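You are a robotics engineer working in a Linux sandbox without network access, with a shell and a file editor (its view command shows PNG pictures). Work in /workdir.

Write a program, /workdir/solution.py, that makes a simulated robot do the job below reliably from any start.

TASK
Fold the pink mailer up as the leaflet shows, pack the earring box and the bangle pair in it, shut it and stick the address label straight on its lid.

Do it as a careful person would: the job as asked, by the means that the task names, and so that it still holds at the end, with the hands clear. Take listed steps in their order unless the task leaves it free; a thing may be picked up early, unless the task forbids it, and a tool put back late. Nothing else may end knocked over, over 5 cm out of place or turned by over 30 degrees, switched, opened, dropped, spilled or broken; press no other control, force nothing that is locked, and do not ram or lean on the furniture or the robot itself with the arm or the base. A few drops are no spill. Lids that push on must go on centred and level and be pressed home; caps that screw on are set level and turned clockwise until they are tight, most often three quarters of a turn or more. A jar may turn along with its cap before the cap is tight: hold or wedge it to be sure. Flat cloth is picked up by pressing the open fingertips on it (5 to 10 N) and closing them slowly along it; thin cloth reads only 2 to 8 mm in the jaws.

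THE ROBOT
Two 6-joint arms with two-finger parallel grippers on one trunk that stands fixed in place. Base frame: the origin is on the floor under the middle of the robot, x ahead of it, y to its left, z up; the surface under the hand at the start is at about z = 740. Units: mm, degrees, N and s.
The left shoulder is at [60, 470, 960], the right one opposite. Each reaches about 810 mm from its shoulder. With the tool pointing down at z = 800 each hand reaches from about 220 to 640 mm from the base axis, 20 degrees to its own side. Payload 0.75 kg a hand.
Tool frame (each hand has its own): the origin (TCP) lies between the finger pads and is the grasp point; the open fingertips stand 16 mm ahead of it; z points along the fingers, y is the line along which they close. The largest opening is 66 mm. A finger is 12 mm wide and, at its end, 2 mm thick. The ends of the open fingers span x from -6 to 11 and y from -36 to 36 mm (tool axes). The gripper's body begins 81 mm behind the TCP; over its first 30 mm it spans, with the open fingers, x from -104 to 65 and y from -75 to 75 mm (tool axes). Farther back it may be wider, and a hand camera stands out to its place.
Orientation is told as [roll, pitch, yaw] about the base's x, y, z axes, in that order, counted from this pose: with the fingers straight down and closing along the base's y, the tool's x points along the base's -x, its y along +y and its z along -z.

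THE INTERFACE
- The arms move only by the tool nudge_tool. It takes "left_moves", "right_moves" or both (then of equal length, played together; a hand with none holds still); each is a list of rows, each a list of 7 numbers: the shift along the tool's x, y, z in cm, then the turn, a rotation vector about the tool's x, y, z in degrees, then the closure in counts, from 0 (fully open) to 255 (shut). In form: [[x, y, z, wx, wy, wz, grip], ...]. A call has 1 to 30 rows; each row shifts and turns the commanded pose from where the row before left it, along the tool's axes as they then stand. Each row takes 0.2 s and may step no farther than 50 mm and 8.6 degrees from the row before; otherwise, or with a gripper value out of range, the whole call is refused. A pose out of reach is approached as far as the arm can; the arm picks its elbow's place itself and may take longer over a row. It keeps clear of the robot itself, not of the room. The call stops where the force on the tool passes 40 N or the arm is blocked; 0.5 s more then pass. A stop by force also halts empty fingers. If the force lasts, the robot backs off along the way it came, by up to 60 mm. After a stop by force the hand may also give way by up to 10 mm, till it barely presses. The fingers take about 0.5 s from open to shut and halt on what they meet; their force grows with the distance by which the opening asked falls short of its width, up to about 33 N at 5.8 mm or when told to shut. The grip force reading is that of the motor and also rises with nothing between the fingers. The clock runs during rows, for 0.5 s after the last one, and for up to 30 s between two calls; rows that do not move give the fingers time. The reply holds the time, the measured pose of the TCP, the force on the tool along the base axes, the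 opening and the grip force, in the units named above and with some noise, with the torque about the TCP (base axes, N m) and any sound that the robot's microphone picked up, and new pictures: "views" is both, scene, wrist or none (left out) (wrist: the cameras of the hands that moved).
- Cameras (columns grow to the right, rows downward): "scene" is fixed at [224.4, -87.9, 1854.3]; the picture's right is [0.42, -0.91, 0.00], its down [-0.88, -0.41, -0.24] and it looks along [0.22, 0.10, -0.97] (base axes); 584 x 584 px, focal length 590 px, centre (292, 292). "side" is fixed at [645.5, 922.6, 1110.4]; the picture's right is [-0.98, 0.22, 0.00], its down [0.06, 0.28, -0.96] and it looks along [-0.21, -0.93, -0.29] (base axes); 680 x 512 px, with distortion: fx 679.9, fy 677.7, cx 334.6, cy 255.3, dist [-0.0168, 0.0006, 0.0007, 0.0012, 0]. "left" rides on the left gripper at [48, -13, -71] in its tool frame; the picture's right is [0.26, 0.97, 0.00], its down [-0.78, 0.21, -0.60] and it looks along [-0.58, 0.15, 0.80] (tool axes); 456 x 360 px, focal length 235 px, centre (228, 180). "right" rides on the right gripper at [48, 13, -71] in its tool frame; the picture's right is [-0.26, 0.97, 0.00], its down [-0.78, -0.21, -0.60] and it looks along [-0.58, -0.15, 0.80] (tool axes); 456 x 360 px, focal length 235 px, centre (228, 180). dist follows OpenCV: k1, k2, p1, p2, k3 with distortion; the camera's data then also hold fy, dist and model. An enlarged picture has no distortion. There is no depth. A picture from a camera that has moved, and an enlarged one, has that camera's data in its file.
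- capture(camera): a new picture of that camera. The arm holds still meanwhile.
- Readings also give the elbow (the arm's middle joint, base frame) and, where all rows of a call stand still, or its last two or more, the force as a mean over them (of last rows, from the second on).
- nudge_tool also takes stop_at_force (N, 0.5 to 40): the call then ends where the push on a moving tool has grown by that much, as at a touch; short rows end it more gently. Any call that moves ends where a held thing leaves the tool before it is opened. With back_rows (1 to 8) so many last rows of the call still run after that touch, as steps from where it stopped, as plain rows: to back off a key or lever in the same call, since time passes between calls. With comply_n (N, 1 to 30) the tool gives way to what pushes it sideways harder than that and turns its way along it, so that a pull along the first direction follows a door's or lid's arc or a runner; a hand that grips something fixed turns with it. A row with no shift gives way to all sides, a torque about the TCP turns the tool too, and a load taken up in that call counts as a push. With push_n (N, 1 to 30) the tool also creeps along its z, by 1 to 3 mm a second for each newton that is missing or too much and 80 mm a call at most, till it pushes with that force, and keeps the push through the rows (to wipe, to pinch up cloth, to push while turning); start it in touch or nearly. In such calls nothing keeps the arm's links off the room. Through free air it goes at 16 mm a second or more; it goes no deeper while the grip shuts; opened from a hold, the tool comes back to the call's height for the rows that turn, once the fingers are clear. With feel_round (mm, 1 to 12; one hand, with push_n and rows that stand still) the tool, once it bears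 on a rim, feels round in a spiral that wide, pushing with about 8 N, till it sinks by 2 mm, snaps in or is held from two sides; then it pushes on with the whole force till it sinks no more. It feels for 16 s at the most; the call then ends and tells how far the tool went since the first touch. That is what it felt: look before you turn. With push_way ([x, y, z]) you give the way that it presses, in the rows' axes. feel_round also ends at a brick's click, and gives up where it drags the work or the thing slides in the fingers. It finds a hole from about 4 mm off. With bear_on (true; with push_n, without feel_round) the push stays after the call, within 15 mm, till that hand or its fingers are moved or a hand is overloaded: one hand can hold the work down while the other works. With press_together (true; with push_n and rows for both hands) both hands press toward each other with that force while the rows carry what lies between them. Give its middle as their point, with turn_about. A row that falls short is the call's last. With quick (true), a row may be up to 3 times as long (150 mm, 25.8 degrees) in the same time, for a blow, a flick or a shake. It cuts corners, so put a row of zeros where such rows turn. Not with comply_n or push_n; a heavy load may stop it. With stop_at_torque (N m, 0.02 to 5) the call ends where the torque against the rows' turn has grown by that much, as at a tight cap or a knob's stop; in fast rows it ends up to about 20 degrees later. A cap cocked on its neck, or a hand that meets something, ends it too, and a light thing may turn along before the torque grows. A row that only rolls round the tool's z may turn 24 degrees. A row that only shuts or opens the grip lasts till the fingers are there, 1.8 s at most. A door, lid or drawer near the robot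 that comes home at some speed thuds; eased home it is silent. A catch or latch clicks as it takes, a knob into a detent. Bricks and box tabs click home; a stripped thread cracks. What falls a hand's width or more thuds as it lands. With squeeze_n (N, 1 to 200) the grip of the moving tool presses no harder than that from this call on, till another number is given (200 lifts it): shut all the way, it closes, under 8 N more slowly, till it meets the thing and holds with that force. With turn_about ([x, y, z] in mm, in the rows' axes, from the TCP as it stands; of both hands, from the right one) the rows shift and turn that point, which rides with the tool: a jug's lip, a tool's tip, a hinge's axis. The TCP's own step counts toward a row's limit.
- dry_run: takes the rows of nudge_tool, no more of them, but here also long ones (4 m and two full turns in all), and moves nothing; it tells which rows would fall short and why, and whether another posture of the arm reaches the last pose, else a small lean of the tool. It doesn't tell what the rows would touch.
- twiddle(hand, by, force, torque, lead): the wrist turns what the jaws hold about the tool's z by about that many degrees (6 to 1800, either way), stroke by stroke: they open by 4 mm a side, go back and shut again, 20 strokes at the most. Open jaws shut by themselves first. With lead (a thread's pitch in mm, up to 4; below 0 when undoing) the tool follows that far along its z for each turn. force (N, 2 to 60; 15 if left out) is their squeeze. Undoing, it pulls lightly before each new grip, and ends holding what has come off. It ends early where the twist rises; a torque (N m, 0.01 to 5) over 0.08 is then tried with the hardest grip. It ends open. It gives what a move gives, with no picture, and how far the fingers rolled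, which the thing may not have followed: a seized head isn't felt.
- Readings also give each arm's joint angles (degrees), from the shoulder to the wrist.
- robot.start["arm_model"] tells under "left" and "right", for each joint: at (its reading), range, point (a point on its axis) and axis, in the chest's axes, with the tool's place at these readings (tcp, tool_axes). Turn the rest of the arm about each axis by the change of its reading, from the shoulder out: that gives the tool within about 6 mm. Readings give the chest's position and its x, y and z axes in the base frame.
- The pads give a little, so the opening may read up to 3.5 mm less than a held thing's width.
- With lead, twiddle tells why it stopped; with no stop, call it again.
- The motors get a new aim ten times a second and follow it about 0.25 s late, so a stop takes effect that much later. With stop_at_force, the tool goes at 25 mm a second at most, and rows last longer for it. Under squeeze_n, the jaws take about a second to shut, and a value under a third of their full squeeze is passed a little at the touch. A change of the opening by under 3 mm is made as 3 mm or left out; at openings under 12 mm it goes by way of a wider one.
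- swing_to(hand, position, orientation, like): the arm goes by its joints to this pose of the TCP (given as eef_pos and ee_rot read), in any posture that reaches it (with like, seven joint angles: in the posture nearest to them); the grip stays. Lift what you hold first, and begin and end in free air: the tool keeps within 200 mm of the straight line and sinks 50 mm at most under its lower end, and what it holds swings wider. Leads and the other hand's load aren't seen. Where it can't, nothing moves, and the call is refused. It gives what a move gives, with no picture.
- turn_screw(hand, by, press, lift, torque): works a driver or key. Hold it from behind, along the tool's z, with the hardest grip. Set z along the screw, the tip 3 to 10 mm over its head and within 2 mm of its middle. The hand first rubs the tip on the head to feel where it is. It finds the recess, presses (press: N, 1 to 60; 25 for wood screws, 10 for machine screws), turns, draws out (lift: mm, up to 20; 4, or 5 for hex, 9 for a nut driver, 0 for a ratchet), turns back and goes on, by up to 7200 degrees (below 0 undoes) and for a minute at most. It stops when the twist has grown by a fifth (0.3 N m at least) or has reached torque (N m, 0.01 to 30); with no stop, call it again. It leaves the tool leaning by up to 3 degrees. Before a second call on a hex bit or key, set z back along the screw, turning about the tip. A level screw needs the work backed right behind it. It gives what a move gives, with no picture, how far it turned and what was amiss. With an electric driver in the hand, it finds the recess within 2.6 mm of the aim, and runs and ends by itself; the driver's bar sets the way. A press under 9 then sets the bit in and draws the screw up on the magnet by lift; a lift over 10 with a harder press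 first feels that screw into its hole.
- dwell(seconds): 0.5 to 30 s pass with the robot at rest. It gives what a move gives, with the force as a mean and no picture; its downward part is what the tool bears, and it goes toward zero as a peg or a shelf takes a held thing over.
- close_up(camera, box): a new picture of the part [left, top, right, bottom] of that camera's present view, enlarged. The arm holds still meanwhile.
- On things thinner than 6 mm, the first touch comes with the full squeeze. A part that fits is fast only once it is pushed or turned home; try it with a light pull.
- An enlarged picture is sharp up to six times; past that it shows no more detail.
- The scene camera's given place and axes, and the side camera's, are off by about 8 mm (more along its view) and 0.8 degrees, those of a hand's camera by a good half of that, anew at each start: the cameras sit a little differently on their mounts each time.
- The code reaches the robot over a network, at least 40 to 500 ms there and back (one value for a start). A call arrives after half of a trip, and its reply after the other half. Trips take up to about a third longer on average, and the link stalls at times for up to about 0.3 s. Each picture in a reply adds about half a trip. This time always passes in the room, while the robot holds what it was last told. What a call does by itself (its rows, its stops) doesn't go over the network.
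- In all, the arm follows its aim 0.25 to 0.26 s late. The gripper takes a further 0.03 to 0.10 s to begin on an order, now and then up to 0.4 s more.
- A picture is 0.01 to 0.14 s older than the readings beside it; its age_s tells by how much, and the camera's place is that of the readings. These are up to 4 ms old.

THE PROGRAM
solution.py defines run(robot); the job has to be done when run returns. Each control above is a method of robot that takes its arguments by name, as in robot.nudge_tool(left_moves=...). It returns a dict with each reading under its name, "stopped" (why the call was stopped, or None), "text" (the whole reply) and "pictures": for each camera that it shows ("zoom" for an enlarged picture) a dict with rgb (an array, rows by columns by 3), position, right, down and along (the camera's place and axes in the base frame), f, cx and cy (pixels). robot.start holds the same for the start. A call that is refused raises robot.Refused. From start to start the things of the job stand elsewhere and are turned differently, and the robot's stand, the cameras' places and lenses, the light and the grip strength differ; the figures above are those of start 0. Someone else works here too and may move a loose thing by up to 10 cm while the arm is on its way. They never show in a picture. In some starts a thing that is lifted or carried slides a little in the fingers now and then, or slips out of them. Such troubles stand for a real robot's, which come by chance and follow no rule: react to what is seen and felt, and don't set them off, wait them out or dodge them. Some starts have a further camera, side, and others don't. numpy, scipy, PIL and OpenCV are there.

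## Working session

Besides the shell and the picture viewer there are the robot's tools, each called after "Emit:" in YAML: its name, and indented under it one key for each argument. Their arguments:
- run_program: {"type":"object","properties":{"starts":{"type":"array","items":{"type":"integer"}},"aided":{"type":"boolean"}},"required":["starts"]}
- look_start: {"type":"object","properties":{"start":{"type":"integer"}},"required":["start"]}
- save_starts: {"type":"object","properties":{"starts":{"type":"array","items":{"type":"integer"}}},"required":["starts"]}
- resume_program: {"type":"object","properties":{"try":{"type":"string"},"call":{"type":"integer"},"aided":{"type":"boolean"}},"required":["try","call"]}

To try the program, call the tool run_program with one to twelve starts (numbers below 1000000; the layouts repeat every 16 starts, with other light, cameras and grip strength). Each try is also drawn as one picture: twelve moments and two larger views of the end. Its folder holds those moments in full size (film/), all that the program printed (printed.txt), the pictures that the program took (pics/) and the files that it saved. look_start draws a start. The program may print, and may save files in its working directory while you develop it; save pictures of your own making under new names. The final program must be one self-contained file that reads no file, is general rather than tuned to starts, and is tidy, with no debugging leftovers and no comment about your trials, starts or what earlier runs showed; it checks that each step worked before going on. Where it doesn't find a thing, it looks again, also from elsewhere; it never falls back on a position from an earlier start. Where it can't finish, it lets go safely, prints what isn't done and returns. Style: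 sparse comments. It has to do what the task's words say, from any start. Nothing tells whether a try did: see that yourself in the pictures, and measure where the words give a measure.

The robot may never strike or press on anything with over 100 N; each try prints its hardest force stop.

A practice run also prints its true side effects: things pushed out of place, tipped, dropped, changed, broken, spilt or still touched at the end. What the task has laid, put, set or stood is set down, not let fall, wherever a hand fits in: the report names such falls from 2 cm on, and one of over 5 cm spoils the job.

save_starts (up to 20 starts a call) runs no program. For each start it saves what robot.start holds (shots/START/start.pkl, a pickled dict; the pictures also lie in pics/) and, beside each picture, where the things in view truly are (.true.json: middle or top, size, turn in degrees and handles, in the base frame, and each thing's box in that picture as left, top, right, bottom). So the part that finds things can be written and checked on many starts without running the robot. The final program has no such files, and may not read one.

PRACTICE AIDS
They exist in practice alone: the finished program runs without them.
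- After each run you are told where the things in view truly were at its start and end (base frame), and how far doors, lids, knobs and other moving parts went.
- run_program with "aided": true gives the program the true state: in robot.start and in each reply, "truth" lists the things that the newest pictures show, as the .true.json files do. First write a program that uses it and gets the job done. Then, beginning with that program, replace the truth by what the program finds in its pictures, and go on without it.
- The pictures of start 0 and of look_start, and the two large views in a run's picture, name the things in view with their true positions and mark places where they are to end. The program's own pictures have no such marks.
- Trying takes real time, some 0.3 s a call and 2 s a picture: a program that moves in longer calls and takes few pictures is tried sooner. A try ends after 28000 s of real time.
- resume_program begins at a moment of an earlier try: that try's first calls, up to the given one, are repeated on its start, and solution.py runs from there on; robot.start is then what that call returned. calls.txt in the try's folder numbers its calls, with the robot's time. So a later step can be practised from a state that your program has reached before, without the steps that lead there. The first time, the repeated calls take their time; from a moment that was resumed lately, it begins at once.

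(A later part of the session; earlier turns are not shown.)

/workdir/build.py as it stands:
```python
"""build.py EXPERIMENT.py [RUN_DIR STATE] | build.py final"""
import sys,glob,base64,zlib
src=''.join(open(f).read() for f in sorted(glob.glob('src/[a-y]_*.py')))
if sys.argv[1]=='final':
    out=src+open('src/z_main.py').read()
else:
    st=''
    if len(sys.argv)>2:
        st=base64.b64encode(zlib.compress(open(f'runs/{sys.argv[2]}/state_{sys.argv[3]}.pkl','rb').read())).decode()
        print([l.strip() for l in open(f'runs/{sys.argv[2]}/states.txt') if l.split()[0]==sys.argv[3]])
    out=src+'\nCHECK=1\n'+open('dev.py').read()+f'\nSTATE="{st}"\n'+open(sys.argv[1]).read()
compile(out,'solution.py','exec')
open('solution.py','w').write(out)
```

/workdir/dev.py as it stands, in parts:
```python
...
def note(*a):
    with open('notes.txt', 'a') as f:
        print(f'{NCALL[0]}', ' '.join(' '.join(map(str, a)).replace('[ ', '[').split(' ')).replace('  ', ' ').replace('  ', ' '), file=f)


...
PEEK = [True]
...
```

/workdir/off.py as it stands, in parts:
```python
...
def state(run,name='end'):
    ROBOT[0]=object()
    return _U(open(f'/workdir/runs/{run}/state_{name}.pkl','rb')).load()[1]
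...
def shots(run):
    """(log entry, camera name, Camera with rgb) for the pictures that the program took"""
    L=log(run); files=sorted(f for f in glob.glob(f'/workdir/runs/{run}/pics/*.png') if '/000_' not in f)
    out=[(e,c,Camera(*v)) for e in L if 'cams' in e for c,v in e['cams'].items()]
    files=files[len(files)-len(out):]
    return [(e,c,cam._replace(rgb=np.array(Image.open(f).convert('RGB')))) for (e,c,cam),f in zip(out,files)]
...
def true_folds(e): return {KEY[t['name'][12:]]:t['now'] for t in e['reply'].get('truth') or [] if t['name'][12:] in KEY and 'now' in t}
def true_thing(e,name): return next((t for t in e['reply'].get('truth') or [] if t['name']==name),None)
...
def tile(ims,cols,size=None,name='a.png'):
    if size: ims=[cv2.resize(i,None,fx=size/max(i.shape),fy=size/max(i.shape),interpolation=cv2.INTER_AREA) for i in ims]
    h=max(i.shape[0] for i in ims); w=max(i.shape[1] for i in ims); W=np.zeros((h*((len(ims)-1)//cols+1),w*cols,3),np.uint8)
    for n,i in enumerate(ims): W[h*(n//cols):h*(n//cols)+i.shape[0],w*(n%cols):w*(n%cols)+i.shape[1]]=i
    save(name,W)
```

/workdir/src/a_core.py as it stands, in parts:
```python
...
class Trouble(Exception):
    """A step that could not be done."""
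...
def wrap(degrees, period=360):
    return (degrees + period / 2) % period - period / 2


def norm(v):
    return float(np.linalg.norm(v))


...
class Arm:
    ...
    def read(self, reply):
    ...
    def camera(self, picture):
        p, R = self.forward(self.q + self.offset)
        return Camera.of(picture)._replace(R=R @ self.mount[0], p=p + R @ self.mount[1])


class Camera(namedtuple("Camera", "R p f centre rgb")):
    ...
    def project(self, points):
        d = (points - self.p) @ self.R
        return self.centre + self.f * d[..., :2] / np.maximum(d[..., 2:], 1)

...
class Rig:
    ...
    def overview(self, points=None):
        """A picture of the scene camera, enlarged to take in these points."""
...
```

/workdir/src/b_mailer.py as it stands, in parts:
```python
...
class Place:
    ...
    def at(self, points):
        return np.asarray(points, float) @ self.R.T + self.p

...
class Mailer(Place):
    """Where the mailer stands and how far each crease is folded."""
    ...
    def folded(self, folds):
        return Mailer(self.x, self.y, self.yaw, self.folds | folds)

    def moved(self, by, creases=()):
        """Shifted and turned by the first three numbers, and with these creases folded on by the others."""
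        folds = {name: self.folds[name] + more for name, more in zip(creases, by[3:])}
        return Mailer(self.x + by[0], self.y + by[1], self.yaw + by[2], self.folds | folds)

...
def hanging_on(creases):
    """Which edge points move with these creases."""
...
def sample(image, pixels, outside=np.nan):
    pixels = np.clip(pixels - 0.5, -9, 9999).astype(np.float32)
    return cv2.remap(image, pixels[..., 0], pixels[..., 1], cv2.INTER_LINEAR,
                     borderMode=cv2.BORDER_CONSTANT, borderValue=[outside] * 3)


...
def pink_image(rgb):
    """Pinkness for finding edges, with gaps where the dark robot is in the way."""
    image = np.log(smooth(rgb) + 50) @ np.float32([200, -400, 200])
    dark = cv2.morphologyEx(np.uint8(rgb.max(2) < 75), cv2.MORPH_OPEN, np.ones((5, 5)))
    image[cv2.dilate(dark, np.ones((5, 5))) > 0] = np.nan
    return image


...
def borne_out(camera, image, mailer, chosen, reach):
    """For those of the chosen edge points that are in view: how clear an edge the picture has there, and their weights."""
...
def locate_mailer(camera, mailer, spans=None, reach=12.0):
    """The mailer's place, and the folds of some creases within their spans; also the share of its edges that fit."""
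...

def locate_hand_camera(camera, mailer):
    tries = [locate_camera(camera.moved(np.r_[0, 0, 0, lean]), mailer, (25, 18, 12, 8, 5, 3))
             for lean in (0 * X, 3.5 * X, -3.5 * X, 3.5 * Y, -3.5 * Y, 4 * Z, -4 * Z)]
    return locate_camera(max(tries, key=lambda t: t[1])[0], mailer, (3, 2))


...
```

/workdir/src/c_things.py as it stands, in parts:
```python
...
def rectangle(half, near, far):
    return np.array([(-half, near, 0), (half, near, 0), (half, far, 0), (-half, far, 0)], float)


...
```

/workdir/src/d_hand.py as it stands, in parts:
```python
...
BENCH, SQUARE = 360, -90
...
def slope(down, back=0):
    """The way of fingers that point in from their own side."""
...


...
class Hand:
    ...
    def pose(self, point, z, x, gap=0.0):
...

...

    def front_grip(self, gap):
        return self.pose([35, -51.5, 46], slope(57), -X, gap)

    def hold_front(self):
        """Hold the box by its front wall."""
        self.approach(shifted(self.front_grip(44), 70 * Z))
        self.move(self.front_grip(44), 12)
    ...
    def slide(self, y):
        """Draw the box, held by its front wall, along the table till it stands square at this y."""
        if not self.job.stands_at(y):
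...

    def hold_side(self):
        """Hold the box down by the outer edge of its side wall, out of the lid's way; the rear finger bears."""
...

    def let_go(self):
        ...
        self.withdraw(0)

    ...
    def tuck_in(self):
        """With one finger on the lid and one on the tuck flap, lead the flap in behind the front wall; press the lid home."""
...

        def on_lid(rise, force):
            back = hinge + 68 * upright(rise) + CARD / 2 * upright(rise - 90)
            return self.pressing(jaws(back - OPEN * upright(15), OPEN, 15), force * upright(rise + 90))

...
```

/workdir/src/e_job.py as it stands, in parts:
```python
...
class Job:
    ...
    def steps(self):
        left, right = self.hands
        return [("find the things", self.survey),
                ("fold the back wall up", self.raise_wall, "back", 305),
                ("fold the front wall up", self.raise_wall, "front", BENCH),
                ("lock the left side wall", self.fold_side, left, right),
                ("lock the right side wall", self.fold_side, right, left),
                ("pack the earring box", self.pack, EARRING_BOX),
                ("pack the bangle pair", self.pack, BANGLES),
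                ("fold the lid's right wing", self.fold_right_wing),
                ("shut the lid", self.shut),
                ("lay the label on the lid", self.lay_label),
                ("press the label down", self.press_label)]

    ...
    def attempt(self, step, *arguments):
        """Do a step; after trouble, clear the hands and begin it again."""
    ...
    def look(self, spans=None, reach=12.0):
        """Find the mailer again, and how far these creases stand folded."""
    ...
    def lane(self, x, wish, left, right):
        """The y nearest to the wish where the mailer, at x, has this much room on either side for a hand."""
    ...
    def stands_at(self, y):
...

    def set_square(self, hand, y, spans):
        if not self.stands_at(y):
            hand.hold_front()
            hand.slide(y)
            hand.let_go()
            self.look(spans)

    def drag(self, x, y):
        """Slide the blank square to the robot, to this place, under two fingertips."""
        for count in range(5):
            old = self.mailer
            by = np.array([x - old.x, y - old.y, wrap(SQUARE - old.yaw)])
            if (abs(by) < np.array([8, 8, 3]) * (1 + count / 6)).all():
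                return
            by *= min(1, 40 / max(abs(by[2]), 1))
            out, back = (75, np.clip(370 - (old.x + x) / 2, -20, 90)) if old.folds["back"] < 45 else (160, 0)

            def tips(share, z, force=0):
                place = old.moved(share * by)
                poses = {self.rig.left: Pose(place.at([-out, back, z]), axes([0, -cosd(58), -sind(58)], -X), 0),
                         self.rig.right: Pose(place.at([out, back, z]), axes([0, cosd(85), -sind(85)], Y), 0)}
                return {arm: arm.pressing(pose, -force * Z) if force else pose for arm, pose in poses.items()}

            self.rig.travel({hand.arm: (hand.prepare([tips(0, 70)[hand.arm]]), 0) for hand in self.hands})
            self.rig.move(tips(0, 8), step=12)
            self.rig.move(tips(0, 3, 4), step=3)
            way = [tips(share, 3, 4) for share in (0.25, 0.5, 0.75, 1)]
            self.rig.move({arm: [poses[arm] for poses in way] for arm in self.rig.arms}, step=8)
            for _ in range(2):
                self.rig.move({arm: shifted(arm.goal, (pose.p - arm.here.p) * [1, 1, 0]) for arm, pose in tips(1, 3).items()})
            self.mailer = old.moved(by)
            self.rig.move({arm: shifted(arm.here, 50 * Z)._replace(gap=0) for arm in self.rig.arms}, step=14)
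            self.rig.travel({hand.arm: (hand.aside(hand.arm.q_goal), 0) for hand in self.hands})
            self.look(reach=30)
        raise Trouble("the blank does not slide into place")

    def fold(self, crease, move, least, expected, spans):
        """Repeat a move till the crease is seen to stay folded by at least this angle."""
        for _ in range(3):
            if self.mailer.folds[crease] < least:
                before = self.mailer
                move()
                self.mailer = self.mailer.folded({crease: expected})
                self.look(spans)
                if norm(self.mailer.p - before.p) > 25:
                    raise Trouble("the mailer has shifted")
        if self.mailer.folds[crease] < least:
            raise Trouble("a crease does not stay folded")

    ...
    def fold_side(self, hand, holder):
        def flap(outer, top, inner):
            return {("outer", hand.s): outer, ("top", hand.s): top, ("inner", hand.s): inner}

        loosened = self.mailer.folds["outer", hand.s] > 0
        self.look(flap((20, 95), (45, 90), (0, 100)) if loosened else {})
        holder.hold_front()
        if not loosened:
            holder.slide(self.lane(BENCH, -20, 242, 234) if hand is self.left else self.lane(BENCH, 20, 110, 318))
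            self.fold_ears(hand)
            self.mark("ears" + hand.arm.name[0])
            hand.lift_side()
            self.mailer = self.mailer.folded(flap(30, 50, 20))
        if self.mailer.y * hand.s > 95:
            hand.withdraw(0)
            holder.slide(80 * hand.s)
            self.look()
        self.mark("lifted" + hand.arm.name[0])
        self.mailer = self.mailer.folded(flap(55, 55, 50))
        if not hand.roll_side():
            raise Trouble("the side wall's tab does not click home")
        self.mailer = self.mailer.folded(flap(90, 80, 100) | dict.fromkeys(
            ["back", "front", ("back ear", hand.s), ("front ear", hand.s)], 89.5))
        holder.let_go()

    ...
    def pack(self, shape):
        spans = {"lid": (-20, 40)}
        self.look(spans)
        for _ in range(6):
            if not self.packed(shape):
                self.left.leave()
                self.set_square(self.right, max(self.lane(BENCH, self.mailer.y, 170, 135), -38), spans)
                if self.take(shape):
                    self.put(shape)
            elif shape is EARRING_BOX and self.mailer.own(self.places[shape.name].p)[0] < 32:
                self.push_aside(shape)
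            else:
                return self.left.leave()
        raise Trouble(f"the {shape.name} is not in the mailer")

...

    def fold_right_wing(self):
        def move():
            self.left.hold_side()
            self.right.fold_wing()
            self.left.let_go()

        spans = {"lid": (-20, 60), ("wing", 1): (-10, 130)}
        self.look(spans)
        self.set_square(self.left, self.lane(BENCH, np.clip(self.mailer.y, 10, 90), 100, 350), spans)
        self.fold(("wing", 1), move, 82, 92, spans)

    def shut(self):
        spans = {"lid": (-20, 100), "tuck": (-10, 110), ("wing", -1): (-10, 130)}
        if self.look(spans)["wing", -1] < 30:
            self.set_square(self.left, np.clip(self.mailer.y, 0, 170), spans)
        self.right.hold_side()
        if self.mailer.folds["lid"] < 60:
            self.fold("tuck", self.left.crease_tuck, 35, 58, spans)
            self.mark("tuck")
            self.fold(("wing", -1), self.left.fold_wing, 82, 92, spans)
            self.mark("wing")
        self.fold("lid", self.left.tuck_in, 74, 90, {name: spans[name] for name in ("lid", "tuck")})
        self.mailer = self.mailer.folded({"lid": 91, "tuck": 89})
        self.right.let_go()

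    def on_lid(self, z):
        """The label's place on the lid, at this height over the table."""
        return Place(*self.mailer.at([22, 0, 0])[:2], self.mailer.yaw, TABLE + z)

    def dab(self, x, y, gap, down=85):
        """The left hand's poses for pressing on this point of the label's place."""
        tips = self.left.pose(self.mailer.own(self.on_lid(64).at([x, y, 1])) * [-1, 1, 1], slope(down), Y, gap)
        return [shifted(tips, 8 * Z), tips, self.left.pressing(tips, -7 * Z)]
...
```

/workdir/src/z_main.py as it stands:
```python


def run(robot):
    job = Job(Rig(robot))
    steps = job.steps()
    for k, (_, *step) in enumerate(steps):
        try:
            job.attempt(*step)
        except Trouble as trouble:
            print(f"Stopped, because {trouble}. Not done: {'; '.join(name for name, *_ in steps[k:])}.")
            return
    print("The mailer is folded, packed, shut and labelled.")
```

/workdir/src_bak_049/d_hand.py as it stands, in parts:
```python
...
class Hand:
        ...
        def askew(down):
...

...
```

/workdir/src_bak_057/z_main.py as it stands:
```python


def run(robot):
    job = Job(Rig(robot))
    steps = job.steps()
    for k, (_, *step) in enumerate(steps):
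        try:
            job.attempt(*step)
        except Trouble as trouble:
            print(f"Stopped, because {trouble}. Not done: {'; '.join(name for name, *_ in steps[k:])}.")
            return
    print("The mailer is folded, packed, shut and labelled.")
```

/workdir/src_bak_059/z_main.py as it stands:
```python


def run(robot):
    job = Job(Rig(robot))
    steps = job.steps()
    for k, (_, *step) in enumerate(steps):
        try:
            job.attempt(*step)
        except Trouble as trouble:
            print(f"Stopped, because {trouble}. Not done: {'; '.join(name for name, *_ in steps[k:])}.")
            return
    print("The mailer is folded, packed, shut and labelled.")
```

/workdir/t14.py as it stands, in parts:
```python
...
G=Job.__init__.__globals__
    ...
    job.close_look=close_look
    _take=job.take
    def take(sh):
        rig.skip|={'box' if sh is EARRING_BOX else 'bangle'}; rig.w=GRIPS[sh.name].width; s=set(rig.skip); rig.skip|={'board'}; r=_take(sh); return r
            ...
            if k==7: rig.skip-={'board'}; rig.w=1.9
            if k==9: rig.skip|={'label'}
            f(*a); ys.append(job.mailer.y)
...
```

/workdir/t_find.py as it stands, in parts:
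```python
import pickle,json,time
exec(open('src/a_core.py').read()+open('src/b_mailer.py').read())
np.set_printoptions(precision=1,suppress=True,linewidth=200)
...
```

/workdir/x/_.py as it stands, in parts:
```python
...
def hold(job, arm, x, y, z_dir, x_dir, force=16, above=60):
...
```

```bash
cd /workdir && cat lg.py; python3 lg.py 060_start15 s8 389 414; python3 lg.py 060_start2 s8 374 400; python3 lg.py 060_start9 s8 348 372
```

```text
"""lg.py RUN STATE from to : the calls in the mailer's axes"""
from off import *
run,st,a,b=sys.argv[1],sys.argv[2],int(sys.argv[3]),int(sys.argv[4])
m=state(run,st).mailer
if len(sys.argv)>5: m=Mailer(*map(float,sys.argv[5:8]))
for e in log(run):
    if a<=e['n']<=b and 'args' in e:
        out=[]
        for arm in ('left','right'):
            if arm+'_moves' in e['args'] or e['args'].get('hand')==arm:
                h,g=Pose(*e['here'][arm]),Pose(*e['goal'][arm])
                out.append(f"{arm[0]} n={len(e['args'].get(arm+'_moves',[]))} {m.own(h.p)} miss {(h.p-g.p)@m.R} rot {turn_of(h.R@g.R.T)@m.R} w {h.gap} F {np.round(np.array(e['reply'][arm+'_contact_force'])@m.R).astype(int)}")
        tf=true_folds(e) if e['cams'] else {}
        print(e['n'],e['name'][:5],' | '.join(out).replace('[ ','[').replace('  ',' ').replace('  ',' '),' '.join(f'{nm(k)}={v:.0f}' for k,v in tf.items() if abs(v)>1))
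389 close  Lw=-1 Rw=92 Lt=83 Lo=90 Rt=81 Lbe=90 Li=96 Lfe=90
390 nudge r n=10 [107.5 -21.8 112.7] miss [-0.5 -3.8 -0.3] rot [-0.4 0.1 -0. ] w 58.2 F [2 -2 0] 
391 nudge r n=4 [84.7 -19.5 73. ] miss [1.7 -1.4 0. ] rot [-0.2 -0.1 -0.2] w 58.2 F [1 -1 2] 
392 nudge r n=2 [82.7 -18.2 72.7] miss [-0.3 -0.2 -0.3] rot [-0.1 -0. -0.1] w 58.2 F [2 -2 0] 
393 nudge r n=12 [81.3 -17.4 68.2] miss [-12.7 10.9 22.9] rot [2.4 2.9 -0.1] w 58.1 F [-1 1 20] 
394 nudge l n=24 [-211.2 -9. 421.1] miss [-1.9 0.5 0.8] rot [0.4 -0.2 0.9] w 40.6 F [0 0 0] 
395 nudge l n=9 [-97. 52. 196.4] miss [-0. -0.9 2.2] rot [0. -0.2 0.4] w 40.6 F [0 -2 1] 
396 nudge l n=4 [-57.3 53.5 194.7] miss [-0.3 0.6 0.5] rot [0.2 0.1 0.4] w 40.6 F [-1 -3 1] 
397 nudge l n=5 [-56.5 54.2 194.5] miss [0.5 1.3 0.3] rot [-0.1 -0.1 0.6] w 2.1 F [-1 -1 2] 
398 nudge l n=25 [-55.1 24.4 149.2] miss [1.9 -2.3 -0.2] rot [-0.4 0. 0. ] w 2.1 F [-3 -5 3] 
399 nudge l n=12 [-56.2 26.8 178.6] miss [0.7 -0.1 -0.8] rot [0.6 0.2 0.3] w 2.1 F [1 -2 0] 
400 nudge l n=2 [-56.6 27.8 179.8] miss [0.4 0.9 0.4] rot [0.5 0.1 0.4] w 24.1 F [1 0 -2] 
401 nudge l n=4 [-106.9 27.2 180. ] miss [0.1 0.4 0.6] rot [0.3 -0. 0.6] w 24.1 F [2 2 -3] 
402 nudge l n=9 [-210.7 -11.1 433.4] miss [0.4 0.1 1.3] rot [0.4 -0.2 0.2] w 24.1 F [0 2 0] 
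403 close  Rt=81 Ro=90 Ri=98 Rfe=90 Rw=92 Rbe=90 F=90 lid=-1 B=89 tuck=62 Lt=83
404 nudge l n=16 [-219.2 -15.3 315.9] miss [-0.6 -0.2 0.9] rot [-0. -0.3 0.5] w 66.0 F [0 0 0] 
405 nudge l n=8 [-159.3 116.3 140.7] miss [-0.3 2.1 -0.3] rot [0.7 -0.1 0.3] w 66.0 F [0 -3 1] 
406 nudge l n=4 [-112.7 114.5 119.8] miss [1. 0.7 -0.1] rot [0.5 -0.1 0.1] w 66.0 F [0 -3 1] 
407 nudge l n=16 [-86.8 61.8 124.3] miss [-9.2 13.7 1.5] rot [0.6 -0.3 2.1] w 65.4 F [-4 0 2] 
408 nudge l n=15 [-43. 58.1 123.5] miss [-3.7 6.2 0.8] rot [0.5 0. 0.9] w 7.5 F [-2 -1 1] 
409 nudge l n=6 [-76.2 48. 121.8] miss [1.3 -0.1 -1.1] rot [0.2 -0.1 0.4] w 64.5 F [1 3 -2] 
410 nudge l n=4 [-122.5 50.3 143.8] miss [0.4 1.8 -0.3] rot [0.3 -0.3 0.3] w 64.5 F [1 3 -1] 
411 nudge l n=7 [-218.8 16.1 333.2] miss [2.4 -0.1 1.2] rot [0.2 -0.1 -0. ] w 64.5 F [0 3 0] 
412 close  Rt=81 Ro=90 Ri=98 Rfe=90 Rw=92 Rbe=90 F=90 lid=2 B=91 tuck=61 Lt=83
413 captu  Rt=81 Ro=90 Ri=98 Rfe=90 Rw=92 Rbe=90 F=90 lid=2 B=91 tuck=61 Lt=83
414 close  Rt=81 Ro=90 Ri=98 Rfe=90 Rw=92 Rbe=90 F=90 lid=2 B=91 tuck=61 Lt=83
374 close  Lw=-1 Rw=91 Rt=81 Lt=83 Lbe=89 Lo=90 Ro=90 Li=97
375 nudge r n=9 [108.5 -19.6 114.1] miss [0.6 -1.5 1.1] rot [-0.1 0.5 -0. ] w 58.4 F [2 -1 0] 
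376 nudge r n=4 [81.7 -17.2 73.7] miss [-1.2 0.8 0.7] rot [0.1 0.4 -0.2] w 58.4 F [3 -2 2] 
377 nudge r n=2 [83.6 -17.1 72. ] miss [0.6 0.9 -1. ] rot [0.1 -0.3 -0.1] w 58.4 F [2 -1 1] 
378 nudge r n=2 [84.3 -20.2 71.1] miss [1.3 -2.2 -1.9] rot [-0.5 -0.2 0.2] w 58.4 F [-2 2 -1] 
379 nudge r n=2 [82.4 -15.6 76.8] miss [-0.6 2.4 3.8] rot [1. 0.5 0.1] w 58.4 F [-1 2 -2] 
380 nudge r n=14 [84.4 -17.9 67.3] miss [-12.3 10.4 29.6] rot [2.9 3.3 0.2] w 58.4 F [1 0 20] 
381 swing l n=0 [-221.5 29.8 407.3] miss [121.3 -32.1 185.5] rot [-110.8 -92.6 55.9] w 58.1 F [1 -1 0] 
382 nudge l n=8 [-94.7 53.1 193.2] miss [2.3 0.3 -1. ] rot [-0.1 -0.1 -0.2] w 40.2 F [-1 -2 1] 
383 nudge l n=4 [-55.7 52.6 192.9] miss [1.3 -0.2 -1.3] rot [-0.1 -0.3 -0.2] w 40.2 F [-2 -2 2] 
384 nudge l n=2 [-57.3 52.5 194.1] miss [-0.3 -0.2 -0.2] rot [0.1 0.1 0.1] w 40.2 F [2 3 -2] 
385 nudge l n=5 [-57.6 52. 194.1] miss [-0.6 -0.7 -0.1] rot [0. 0.2 0.1] w 1.8 F [2 2 0] 
386 nudge l n=25 [-58.3 26.8 153.6] miss [-1.3 0.4 4.3] rot [0.1 -0.6 -0.2] w 1.8 F [-2 -2 5] 
387 nudge l n=12 [-58. 27.6 180.3] miss [-1. 1.1 0.8] rot [0.4 0.1 0.1] w 1.8 F [0 -1 1] 
388 nudge l n=2 [-57.8 28.2 180.9] miss [-0.8 1.7 1.5] rot [0.6 0.2 0.2] w 23.8 F [0 -1 -3] 
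389 nudge l n=4 [-108.4 25.9 180.1] miss [-1.3 -0.6 0.7] rot [0.1 -0. 0.3] w 23.8 F [0 1 -2] 
390 nudge l n=8 [-224.1 28. 410.6] miss [-1.4 -0. -1.1] rot [0.4 0.3 0.1] w 23.8 F [1 3 -1] 
391 close  Rt=81 Ro=90 Ri=98 Rfe=90 Rw=91 Rbe=90 F=90 lid=-1 B=89 tuck=61 Lt=83
392 nudge l n=16 [-241.4 28.1 310. ] miss [-2.4 -0.8 0.4] rot [-0.1 0.2 0.5] w 66.1 F [0 2 -1] 
393 nudge l n=7 [-159.2 113.9 141.8] miss [-1.2 -0.8 0.4] rot [0.5 0.4 0.1] w 66.1 F [1 -2 1] 
394 nudge l n=4 [-114.3 114.4 122.9] miss [-1.7 0.3 2.7] rot [0.2 -0. 0. ] w 66.1 F [0 -2 2] 
395 nudge l n=16 [-88.9 57.9 126.3] miss [-11.9 9.9 3.5] rot [0.6 -0. 2. ] w 65.5 F [-4 5 -1] 
396 nudge l n=15 [-43.8 56.1 125.4] miss [-5.1 4.5 2.8] rot [0.1 0. 0.8] w 8.8 F [-2 0 1] 
397 nudge l n=6 [-77.8 48.5 124.9] miss [-0.8 0.5 2.1] rot [-0. -0. 0.2] w 65.5 F [1 2 -2] 
398 nudge l n=4 [-123.6 49.2 146.4] miss [-1.3 0.5 2.4] rot [0.6 0. 0.2] w 65.5 F [1 1 -2] 
399 nudge l n=7 [-246.3 58.9 325.7] miss [0.3 1.9 1.9] rot [0.1 0.1 0.1] w 65.5 F [-1 2 0] 
400 close  Rt=82 Ro=90 Ri=98 Rfe=90 Rw=91 Rbe=90 F=90 lid=2 B=91 tuck=60 Lt=83
348 close  Lw=-1 Rw=93 Rt=81 Lt=81 Lo=90 Lbe=90 Li=98 Ro=90
349 nudge r n=9 [108.9 -19.5 112.7] miss [0.7 -2.3 -0.3] rot [-0.2 0.2 0.4] w 58.4 F [2 -2 0] 
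350 nudge r n=4 [83.6 -18.1 73.3] miss [0.4 -0.9 0.3] rot [-0.3 0.1 0.1] w 58.4 F [3 -1 1] 
351 nudge r n=2 [83. -16.2 72.9] miss [-0.1 0.9 -0.1] rot [0.2 -0.3 0.1] w 58.4 F [4 -2 1] 
352 nudge r n=14 [82.5 -16.2 68.9] miss [-14.4 11.1 30.7] rot [3. 3.5 -0.2] w 58.1 F [1 1 20] 
353 swing l n=0 [-215.1 26.4 406.7] miss [119.1 -33. 187.5] rot [-112.7 -89.7 55.3] w 58.4 F [1 -2 0] 
354 nudge l n=8 [-97. 47.6 195.8] miss [-0.1 -4.2 1.6] rot [-0.4 -0.1 -0. ] w 40.2 F [-1 -2 0] 
355 nudge l n=4 [-56.4 50.7 194.6] miss [0.5 -1.2 0.3] rot [-0.2 -0.1 -0. ] w 40.2 F [0 -3 1] 
356 nudge l n=2 [-56.5 51.9 193.2] miss [0.4 0. -1.1] rot [-0.2 0.1 0.1] w 40.2 F [0 -2 1] 
357 nudge l n=5 [-56.1 52.6 194.1] miss [0.7 0.7 -0.2] rot [-0.1 -0.1 -0. ] w 1.8 F [0 -2 1] 
358 nudge l n=25 [-55.6 22.4 147.5] miss [1.3 -3.5 -1.5] rot [-0.7 0.1 -0.7] w 1.8 F [0 -3 1] 
359 nudge l n=12 [-55.9 24.2 178. ] miss [1. -1.5 -1.2] rot [0.2 -0.1 -0.2] w 1.8 F [0 -2 0] 
360 nudge l n=2 [-56.6 25.8 179.5] miss [0.2 0. 0.4] rot [0. -0.1 -0.2] w 23.8 F [-1 0 -2] 
361 nudge l n=4 [-107.2 27. 180.1] miss [-0.3 1.3 1. ] rot [0.3 -0.1 0.1] w 23.8 F [1 2 -2] 
362 nudge l n=8 [-217.1 24.7 412.4] miss [-0.9 0.1 2.2] rot [0.5 0.1 0.1] w 23.8 F [0 2 0] 
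363 close  Rt=81 Ro=90 Ri=98 Rfe=90 Rw=93 Rbe=90 F=90 B=89 tuck=61 Lt=81
364 nudge l n=16 [-233.5 27.5 310.8] miss [-1.6 0.4 2.4] rot [-0. -0.2 0.4] w 65.8 F [0 2 0] 
365 nudge l n=7 [-160. 109.9 144.5] miss [-1.3 -0.3 0.7] rot [0.2 0. -0. ] w 65.8 F [0 -2 1] 
366 nudge l n=4 [-113.7 110.6 123.6] miss [-0.3 0.5 0.9] rot [-0. -0.2 -0.1] w 65.8 F [-1 -2 1] 
367 nudge l n=16 [-83.4 49.5 123.9] miss [-6.5 5. 1.4] rot [0.6 -0.1 0.9] w 65.8 F [-2 2 -1] 
368 nudge l n=15 [-40.6 50.2 122.3] miss [-2. 1.5 -0.2] rot [0.1 -0.1 0.1] w 8.0 F [-2 -3 2] 
369 nudge l n=6 [-77.1 44.9 123.1] miss [-0.2 0.4 0.6] rot [0.4 -0.4 -0.2] w 65.5 F [1 2 -2] 
370 nudge l n=4 [-123.4 46.9 143.4] miss [-1.2 2.3 -0.3] rot [0.4 -0.4 0.2] w 65.5 F [0 2 -1] 
371 nudge l n=7 [-240.5 56.6 325.5] miss [-1.3 0.4 1.9] rot [0.3 -0.1 0. ] w 65.5 F [0 2 0] 
372 close  Rt=81 Ro=90 Ri=98 Rfe=90 Rw=93 Rbe=90 F=90 B=90 tuck=60 Lw=94
```

```bash
cd /workdir && python3 - <<'EOF'
from off import *
ims=[]
for run,ns in (('060_start15',(403,414)),('060_start2',(391,400)),('060_start9',(363,385))):
    S=shots(run)
    for n in ns: ims.append([s for s in S if s[0]['n']<=n and s[1]=='zoom'][-1][2].rgb)
tile(ims,3,520)
EOF
```

```text
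(no output)
```

View /workdir/a.png

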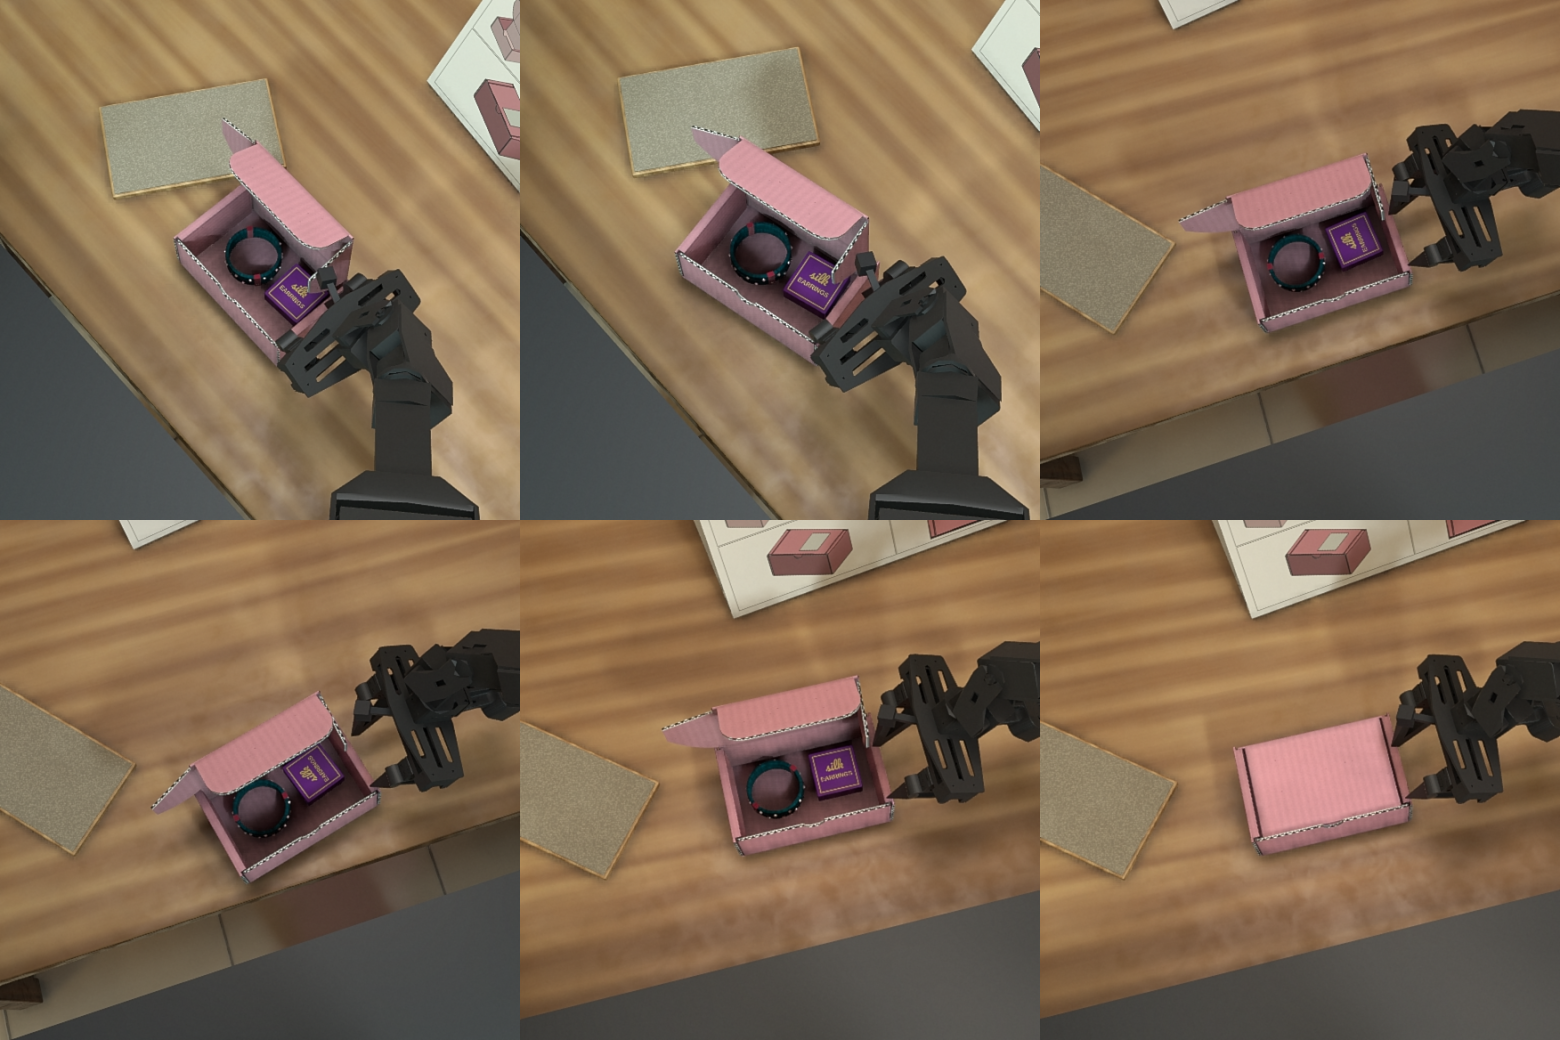

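```bash
cd /workdir && cat > t29.py <<'EOF'
from off import *
for run,n in (('060_start9',385),('060_start60',414),('056_start0',447),('057_start3',442),('058_start37',416),('059_start30',429),('060_start15',445),('060_start2',430),('060_start9',372),('059_start30',415)):
    S=shots(run); e,c,cam=[s for s in S if s[0]['n']<=n and s[1]=='zoom'][-1]
    m=state(run,'s8').mailer; t=true_thing(e,'pink mailer')
    m=Mailer(*t['centre'][:2],t['yaw'],m.folds|{'lid':91,'tuck':89,('wing',-1):94 if 'start15' not in run and run!='060_start2' else 5})
    f,s=locate_mailer(cam,m,{'lid':(-20,100),'tuck':(-10,110)})
    im=pink_image(cam.rgb); g,_=locate_mailer(cam,m,{}) if f.folds['lid']>74 else (f,0)
    def lk(lid,tuck):
        c,w=borne_out(cam,im,g.folded({'lid':lid,'tuck':tuck}),True,1.0); return (c-.4)@w
    print(run,n,'true',round(true_folds(e).get('lid',0)),'est',round(f.folds['lid']),round(f.folds['tuck']),round(s,2),'shut',round(lk(91,89)),'open',[round(max(lk(l+d,t) for d in(-3,0,3) for t in (55,60,65))) for l in range(0,80,9)])
EOF
python3 t29.py; grep -h "^[0-9]* seen" runs/05[6-9]*/notes.txt runs/060*/notes.txt | cut -c1-90
```

```text
060_start9 385 true 92 est 85 89 0.84 shut 121 open [56, 36, 95, 104, 108, 108, 67, 48, 46]
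060_start60 414 true 92 est 87 89 0.84 shut 122 open [56, 48, 46, 114, 109, 110, 72, 61, 52]
056_start0 447 true 92 est 86 88 0.81 shut 104 open [13, 77, 76, 79, 77, 25, 36, 35, 38]
057_start3 442 true 92 est 81 89 0.78 shut 88 open [10, 77, 76, 77, 76, 38, 48, 47, 48]
058_start37 416 true 92 est 86 88 0.8 shut 116 open [34, 84, 87, 85, 60, 35, 43, 51, 53]
059_start30 429 true 92 est 87 86 0.69 shut 59 open [18, 16, 23, 23, 22, 21, 26, 33, 40]
060_start15 445 true 49 est 64 89 0.63 shut 8 open [-55, -75, -15, -1, 12, 44, 44, 40, 36]
060_start2 430 true 47 est 43 13 0.78 shut 38 open [-53, 12, 13, 26, 46, 39, 34, 34, 33]
060_start9 372 true -1 est -1 65 0.86 shut 103 open [172, 74, 99, 101, 94, 94, 56, 37, 36]
059_start30 415 true 0 est 2 50 0.72 shut 17 open [60, 31, 20, 16, 16, 14, 18, 19, 20]
318 seen earring box (array([-0.1, 1.6, -1.5]), 0, 749) [540.0, 393.0, 760.0]
348 seen bangle pair (array([-0.5, 0.3, -1.6]), -30, 749) [540.0, 288.0, 761.0]
323 seen earring box (array([-0.8, 0.5, -3.9]), -2, 747) [479.0, 177.0, 760.0]
339 seen earring box (array([-3.9, -0.1, -0.3]), -1, 747) [476.0, 176.0, 760.0]
368 seen earring box None [387.0, -50.0, 752.0]
385 seen bangle pair (array([-1.4, 0.9, -3.6]), 15, 747) [389.0, 230.0, 761.0]
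274 seen earring box (array([4. , -0.1, -2.7]), 0, 748) [585.0, 383.0, 760.0]
303 seen bangle pair (array([0.9, 0.6, -2.1]), -30, 749) [499.0, 322.0, 761.0]
291 seen earring box (array([0.3, 1.6, -1.5]), 1, 750) [311.0, 377.0, 760.0]
322 seen bangle pair (array([-1.4, 0.7, -0.4]), -30, 751) [359.0, 471.0, 761.0]
297 seen earring box (array([1.7, 1.4, -1. ]), 0, 750) [434.0, 373.0, 760.0]
328 seen bangle pair (array([1.5, 1.4, -1.6]), -30, 749) [365.0, 452.0, 761.0]
312 seen earring box (array([-3.5, 2. , -4.7]), -2, 746) [479.0, 177.0, 760.0]
342 seen bangle pair (array([-4.9, 4.8, -4.3]), 0, 747) [388.0, 230.0, 761.0]
298 seen earring box (array([-3.4, 2.5, -1.9]), -1, 749) [422.0, 333.0, 760.0]
326 seen bangle pair (array([-4.7, 1.4, -1. ]), 45, 750) [500.0, 403.0, 761.0]
311 seen earring box (array([-1.3, 3.5, -2.5]), 0, 749) [389.0, 270.0, 760.0]
339 seen bangle pair (array([-0.5, -0.4, -1.2]), 15, 750) [494.0, 279.0, 761.0]
274 seen earring box (array([2.5, 2.8, -3.9]), 0, 747) [455.0, 411.0, 760.0]
301 seen bangle pair (array([-1.4, 1. , -3.9]), -15, 747) [390.0, 328.0, 761.0]
```

```bash
cd /workdir && cat > t29.py <<'EOF'
from off import *
for run,n in (('060_start9',385),('060_start9',503),('060_start60',414),('060_start60',533),('056_start0',447),('057_start3',442),('058_start37',416),('059_start30',429),('060_start15',445),('060_start2',430),('060_start9',372),('059_start30',415)):
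    S=shots(run); e,c,cam=[s for s in S if s[0]['n']<=n and s[1]=='zoom'][-1]
    m=state(run,'s8').mailer; t=true_thing(e,'pink mailer')
    m=Mailer(*t['centre'][:2],t['yaw'],m.folds|{'lid':91,'tuck':89,('wing',-1):94 if 'start15' not in run and run!='060_start2' else 5})
    im=pink_image(cam.rgb); g,_=locate_mailer(cam,m,{})
    def lk(lid,ch):
        c,w=borne_out(cam,im,g.folded({'lid':lid}),ch,1.0); return (c-.4)@w-0.1*abs(lid-91)
    out=[]
    for ch in (~hanging_on(['tuck']),True):
        out.append((round(max(lk(l,ch) for l in np.arange(74,100,1.4))-max(lk(l,ch) for l in np.arange(-20,74,1.4)))))
    # region test
    top=sample(im,cam.project(g.at(np.dstack([*np.meshgrid(np.arange(-64,65,2),np.arange(-42,44,2)),np.full((43,65),64)]))))
    cells=np.zeros(cam.rgb.shape[:2],np.uint8); P=cam.project(g.at([[x,y,z] for x in(-86,86) for y in(-54,54) for z in(0,67)]))
    cv2.fillConvexPoly(cells,cv2.convexHull(np.int32(P)),1); ring=(cv2.dilate(cells,np.ones((41,41)))>0)&(cv2.dilate(cells,np.ones((9,9)))==0)
    print(run,n,'true',round(true_folds(e).get('lid',0)),out,'top',np.nanpercentile(top,[1,50,99]),'ring',np.nanpercentile(im[ring],[50,95,99]))
EOF
python3 t29.py
```

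```text
060_start9 385 true 92 [8, 8] top [55.7 58.5 60.5] ring [-5.8  1.1  3.1]
060_start9 503 true 92 [8, 8] top [55.3 58.3 60.3] ring [-6.9 -0.3  1.2]
060_start60 414 true 92 [8, 8] top [36.  40.1 43.8] ring [-17.7 -10.5  -8.5]
060_start60 533 true 92 [8, 8] top [35.7 39.9 44.2] ring [-17.6 -11.1  -8.9]
056_start0 447 true 92 [22, 25] top [50.4 54.1 57.6] ring [-7.6  2.3  4.2]
057_start3 442 true 92 [7, 7] top [46.2 50.  54.2] ring [-8.7  2.5 13.3]
058_start37 416 true 92 [21, 23] top [54.3 58.1 61.8] ring [-4.2  3.8  6. ]
059_start30 429 true 92 [33, 38] top [51.9 56.  59.4] ring [-6.7  1.1  3.8]
060_start15 445 true 49 [-26, -26] top [45.4 53.5 57.3] ring [-9.1 56.1 57.3]
060_start2 430 true 47 [-9, -10] top [56.8 59.5 61.5] ring [-3.1 58.7 60.3]
060_start9 372 true -1 [-3, -11] top [ -2.7  48.9 222.3] ring [-2.1 57.4 58.2]
059_start30 415 true 0 [-14, 3] top [26.  54.9 69.9] ring [-3.3 62.2 64. ]
```

```bash
cd /workdir && cat > ed.py <<'EOF'
def sub(p,*pairs):
    s=open(p).read()
    for a,b in pairs:
        assert s.count(a)==1,(p,a,s.count(a))
        s=s.replace(a,b)
    open(p,'w').write(s)
def between(p,a,b,new):
    s=open(p).read(); i=s.index(a); j=s.index(b,i); open(p,'w').write(s[:i]+new+s[j:])
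EOF
python3 - <<'EOF'
from ed import *
sub('src/b_mailer.py',('def locate_hand_camera(','''def lies_shut(camera, mailer):
    """Whether the box's top is pink all over, with nothing pink standing out beyond its outline."""
    def covered(x, y, heights):
        corners = camera.project(mailer.at(list(itertools.product((x, -x), (y, -y), heights))))
        return cv2.fillConvexPoly(np.zeros(image.shape, np.uint8), cv2.convexHull(np.int32(corners)), 1) > 0

    image = pink_image(camera.rgb)
    top, round_it = (image[part & np.isfinite(image)] for part in
                     (covered(62, 40, [64]), covered(112, 80, (0, 85)) & ~covered(93, 61, (-3, 71))))
    if not top.size or not round_it.size:
        return False
    level = max((np.median(top) + np.median(round_it)) / 2, np.median(round_it) + 18)
    return (top > level).mean() > 0.95 and (round_it > level).mean() < 0.03


def locate_hand_camera('''))
sub('src/d_hand.py',('''    def front_grip(self, gap):
        return self.pose([35, -51.5, 46], slope(57), -X, gap)
''','''    def front_grip(self, gap):
        """The grip on the front wall; once a wing is folded in, the hand lies low and on its back, clear of that."""
        if self.job.mailer.folds["wing", 1] > 45:
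            return self.pose([38, -51.5, 52], slope(42), X, min(gap, 30))
        return self.pose([35, -51.5, 46], slope(57), -X, gap)
'''))
between('src/e_job.py','    def set_square(','    def drag(','''    def hold(self, hand, y):
        """Take the box by its front wall and draw it square to this y; the other hand helps where it stands askew."""
        if hand.s * wrap(self.mailer.yaw - SQUARE) < -10:
            helper = self.hands[hand is self.left]
            helper.hold_front()
            helper.slide(y)
            helper.let_go()
            self.look()
        hand.hold_front()
        hand.slide(y)

    def set_square(self, y, spans):
        if not self.stands_at(y):
            self.hold(self.right, y)
            self.right.let_go()
            self.look(spans)

''')
between('src/e_job.py','    def fold_right_wing(','    def on_lid(','''    def fold_right_wing(self):
        spans = {"lid": (-20, 60), ("wing", 1): (-10, 130)}
        self.look(spans)
        self.hold(self.left, self.lane(BENCH, np.clip(self.mailer.y, 10, 90), 100, 350))
        self.look(spans)
        self.fold(("wing", 1), self.right.fold_wing, 82, 92, spans)
        self.left.let_go()

    def fold_left_wing(self):
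        spans = {"lid": (-20, 60), "tuck": (-10, 110), ("wing", -1): (-10, 130)}
        self.look(spans)
        self.hold(self.right, np.clip(self.mailer.y, 0, 170))
        self.look(spans)
        self.fold("tuck", self.left.crease_tuck, 35, 58, spans)
        self.fold(("wing", -1), self.left.fold_wing, 82, 92, spans)
        self.right.let_go()

    def shut(self):
        spans, home = {"lid": (-20, 100), "tuck": (-10, 110)}, {"lid": 91, "tuck": 89}
        for _ in range(3):
            self.look(spans)
            if lies_shut(self.rig.overview(self.mailer.at(rectangle(160, -160, 160))), self.mailer):
                self.mailer = self.mailer.folded(home)
                return
            self.set_square(np.clip(self.mailer.y, 0, 170), spans)
            self.right.hold_side()
            self.left.tuck_in()
            self.mailer = self.mailer.folded(home)
            self.right.let_go()
        raise Trouble("the lid does not stay shut")

''')
sub('src/e_job.py',
('''                ("shut the lid", self.shut),''','''                ("fold its tuck flap and left wing", self.fold_left_wing),
                ("shut the lid", self.shut),'''),
("self.set_square(self.right, max(","self.set_square(max("),
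("if norm(self.mailer.p - before.p) > 25:","if norm(self.mailer.p - before.p) > 25 or abs(wrap(self.mailer.yaw - before.yaw)) > 8:"),
("""        holder.hold_front()
        if not loosened:
            holder.slide(self.lane(BENCH, -20, 242, 234) if hand is self.left else self.lane(BENCH, 20, 110, 318))
""","""        room = (-20, 242, 234) if hand is self.left else (20, 110, 318)
        self.hold(holder, self.mailer.y if loosened else self.lane(BENCH, *room))
        if not loosened:
"""))
sub('t14.py',("    _take=job.take\n","    G['lies_shut']=lambda cam,m: m.folds['lid']>45\n    _take=job.take\n"),("if k==9: rig.skip","if k==10: rig.skip"))
EOF
cat > t30.py <<'EOF'
from off import *
for run,n in (('060_start9',385),('060_start9',503),('060_start60',414),('060_start60',533),('056_start0',447),('057_start3',442),('058_start37',416),('059_start30',429),('060_start15',445),('060_start2',430),('060_start9',372),('059_start30',415)):
    S=shots(run); e,c,cam=[s for s in S if s[0]['n']<=n and s[1]=='zoom'][-1]
    m=state(run,'s8').mailer; t=true_thing(e,'pink mailer')
    m=Mailer(*t['centre'][:2],t['yaw'],m.folds|{'lid':91,'tuck':89,('wing',-1):94})
    f,s=locate_mailer(cam,m,{'lid':(-20,100),'tuck':(-10,110)})
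    print(run,n,round(true_folds(e).get('lid',0)),lies_shut(cam,f),[bool(lies_shut(cam,f.moved(d))) for d in ([4,0,0],[-4,0,0],[0,4,2],[0,-4,-2])])
EOF
python3 t30.py; python3 t14.py
```

```text
060_start9 385 92 True [True, True, True, True]
060_start9 503 92 True [True, True, True, True]
060_start60 414 92 True [True, True, True, True]
060_start60 533 92 True [True, True, True, True]
056_start0 447 92 True [True, True, True, True]
057_start3 442 92 True [True, True, True, True]
058_start37 416 92 True [True, True, True, True]
059_start30 429 92 True [True, True, True, True]
060_start15 445 49 False [False, False, False, False]
060_start2 430 47 False [False, False, False, False]
060_start9 372 -1 False [False, False, False, False]
059_start30 415 0 False [False, False, False, False]
0 [-20. -20. -20.  70.  70.  70. 102.] t=873 sw=12 [378.0, -346.0, 815.0] -68.0
1 [-20.  -8.  -8.  84.  84.  84. 124.] t=862 sw=14 [396.0, -325.0, 815.0] -67.0
2 [-20. -18. -18.  73.  73.  73. 105.] t=871 sw=12 [389.0, -361.0, 815.0] -53.0
    s5 lid 11 ['pack:self.put(shape)', 'put:hand.move(route[1:], 12)']
3 [-20. -20. -20.  47.  47.  47.  80.] t=864 sw=12 [447.0, -332.0, 815.0] -85.0
4 [-69. -66. -66.  29.  -6.  -6.  61.] t=889 sw=10 [310.0, -379.0, 815.0] -73.0
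5 [ 17.  17.  17.  80.  80.  80. 133.] t=874 sw=15 [336.0, -276.0, 815.0] -105.0
    s10 plate right 3 ['lay_label:feeder = self.take_label()', 'take_label:hand.move(shifted(pinching(place, 0), place.R @ [0, -30, 30]), 3)']
6 [-42. -47. -47.  37.  25.  25.  69.] t=884 sw=10 [345.0, -370.0, 815.0] -74.0
7 [-59. -57. -57.  39.  13.  13.  71.] t=891 sw=10 [379.0, -374.0, 815.0] -70.0
8 [-20. -20. -20.  64.  64.  64.  96.] t=865 sw=12 [365.0, -367.0, 815.0] -56.0
9 [-20. -20. -20.  62.  62.  62.  94.] t=871 sw=13 [372.0, -315.0, 815.0] -104.0
10 [-20. -20. -20.  20.  20.  20.  48.] t=866 sw=14 [402.0, -362.0, 815.0] -100.0
11 [ 10.  26.  26.  80.  80.  80. 149.] t=872 sw=14 [362.0, -293.0, 815.0] -72.0
12 [-42. -42. -42.  20.  20.  20.  20.] t=867 sw=12 [332.0, -434.0, 815.0] -100.0
13 [-20. -20. -20.  63.  63.  63.  95.] t=870 sw=12 [345.0, -315.0, 815.0] -96.0
14 [-20.  39.  39.  80.  80.  80. 155.] t=879 sw=15 [398.0, -256.0, 815.0] -89.0
15 [ -82. -135.  -80.   -3.  -38.  -38.   10.] t=929 sw=14 [429.0, -462.0, 815.0] -115.0
```

```bash
cd /workdir && cat > x/from7.py <<'EOF'
PEEK[0]=False
FIRST,LAST=7,99
def experiment(job):
    for k,(name,*step) in enumerate(job.steps()):
        if FIRST<=k<=LAST:
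            note('==',k,name); job.mark(f's{k}'); job.attempt(*step)
EOF
python3 build.py x/from7.py 060_start2 s7
```

```text
['s7 343']
```

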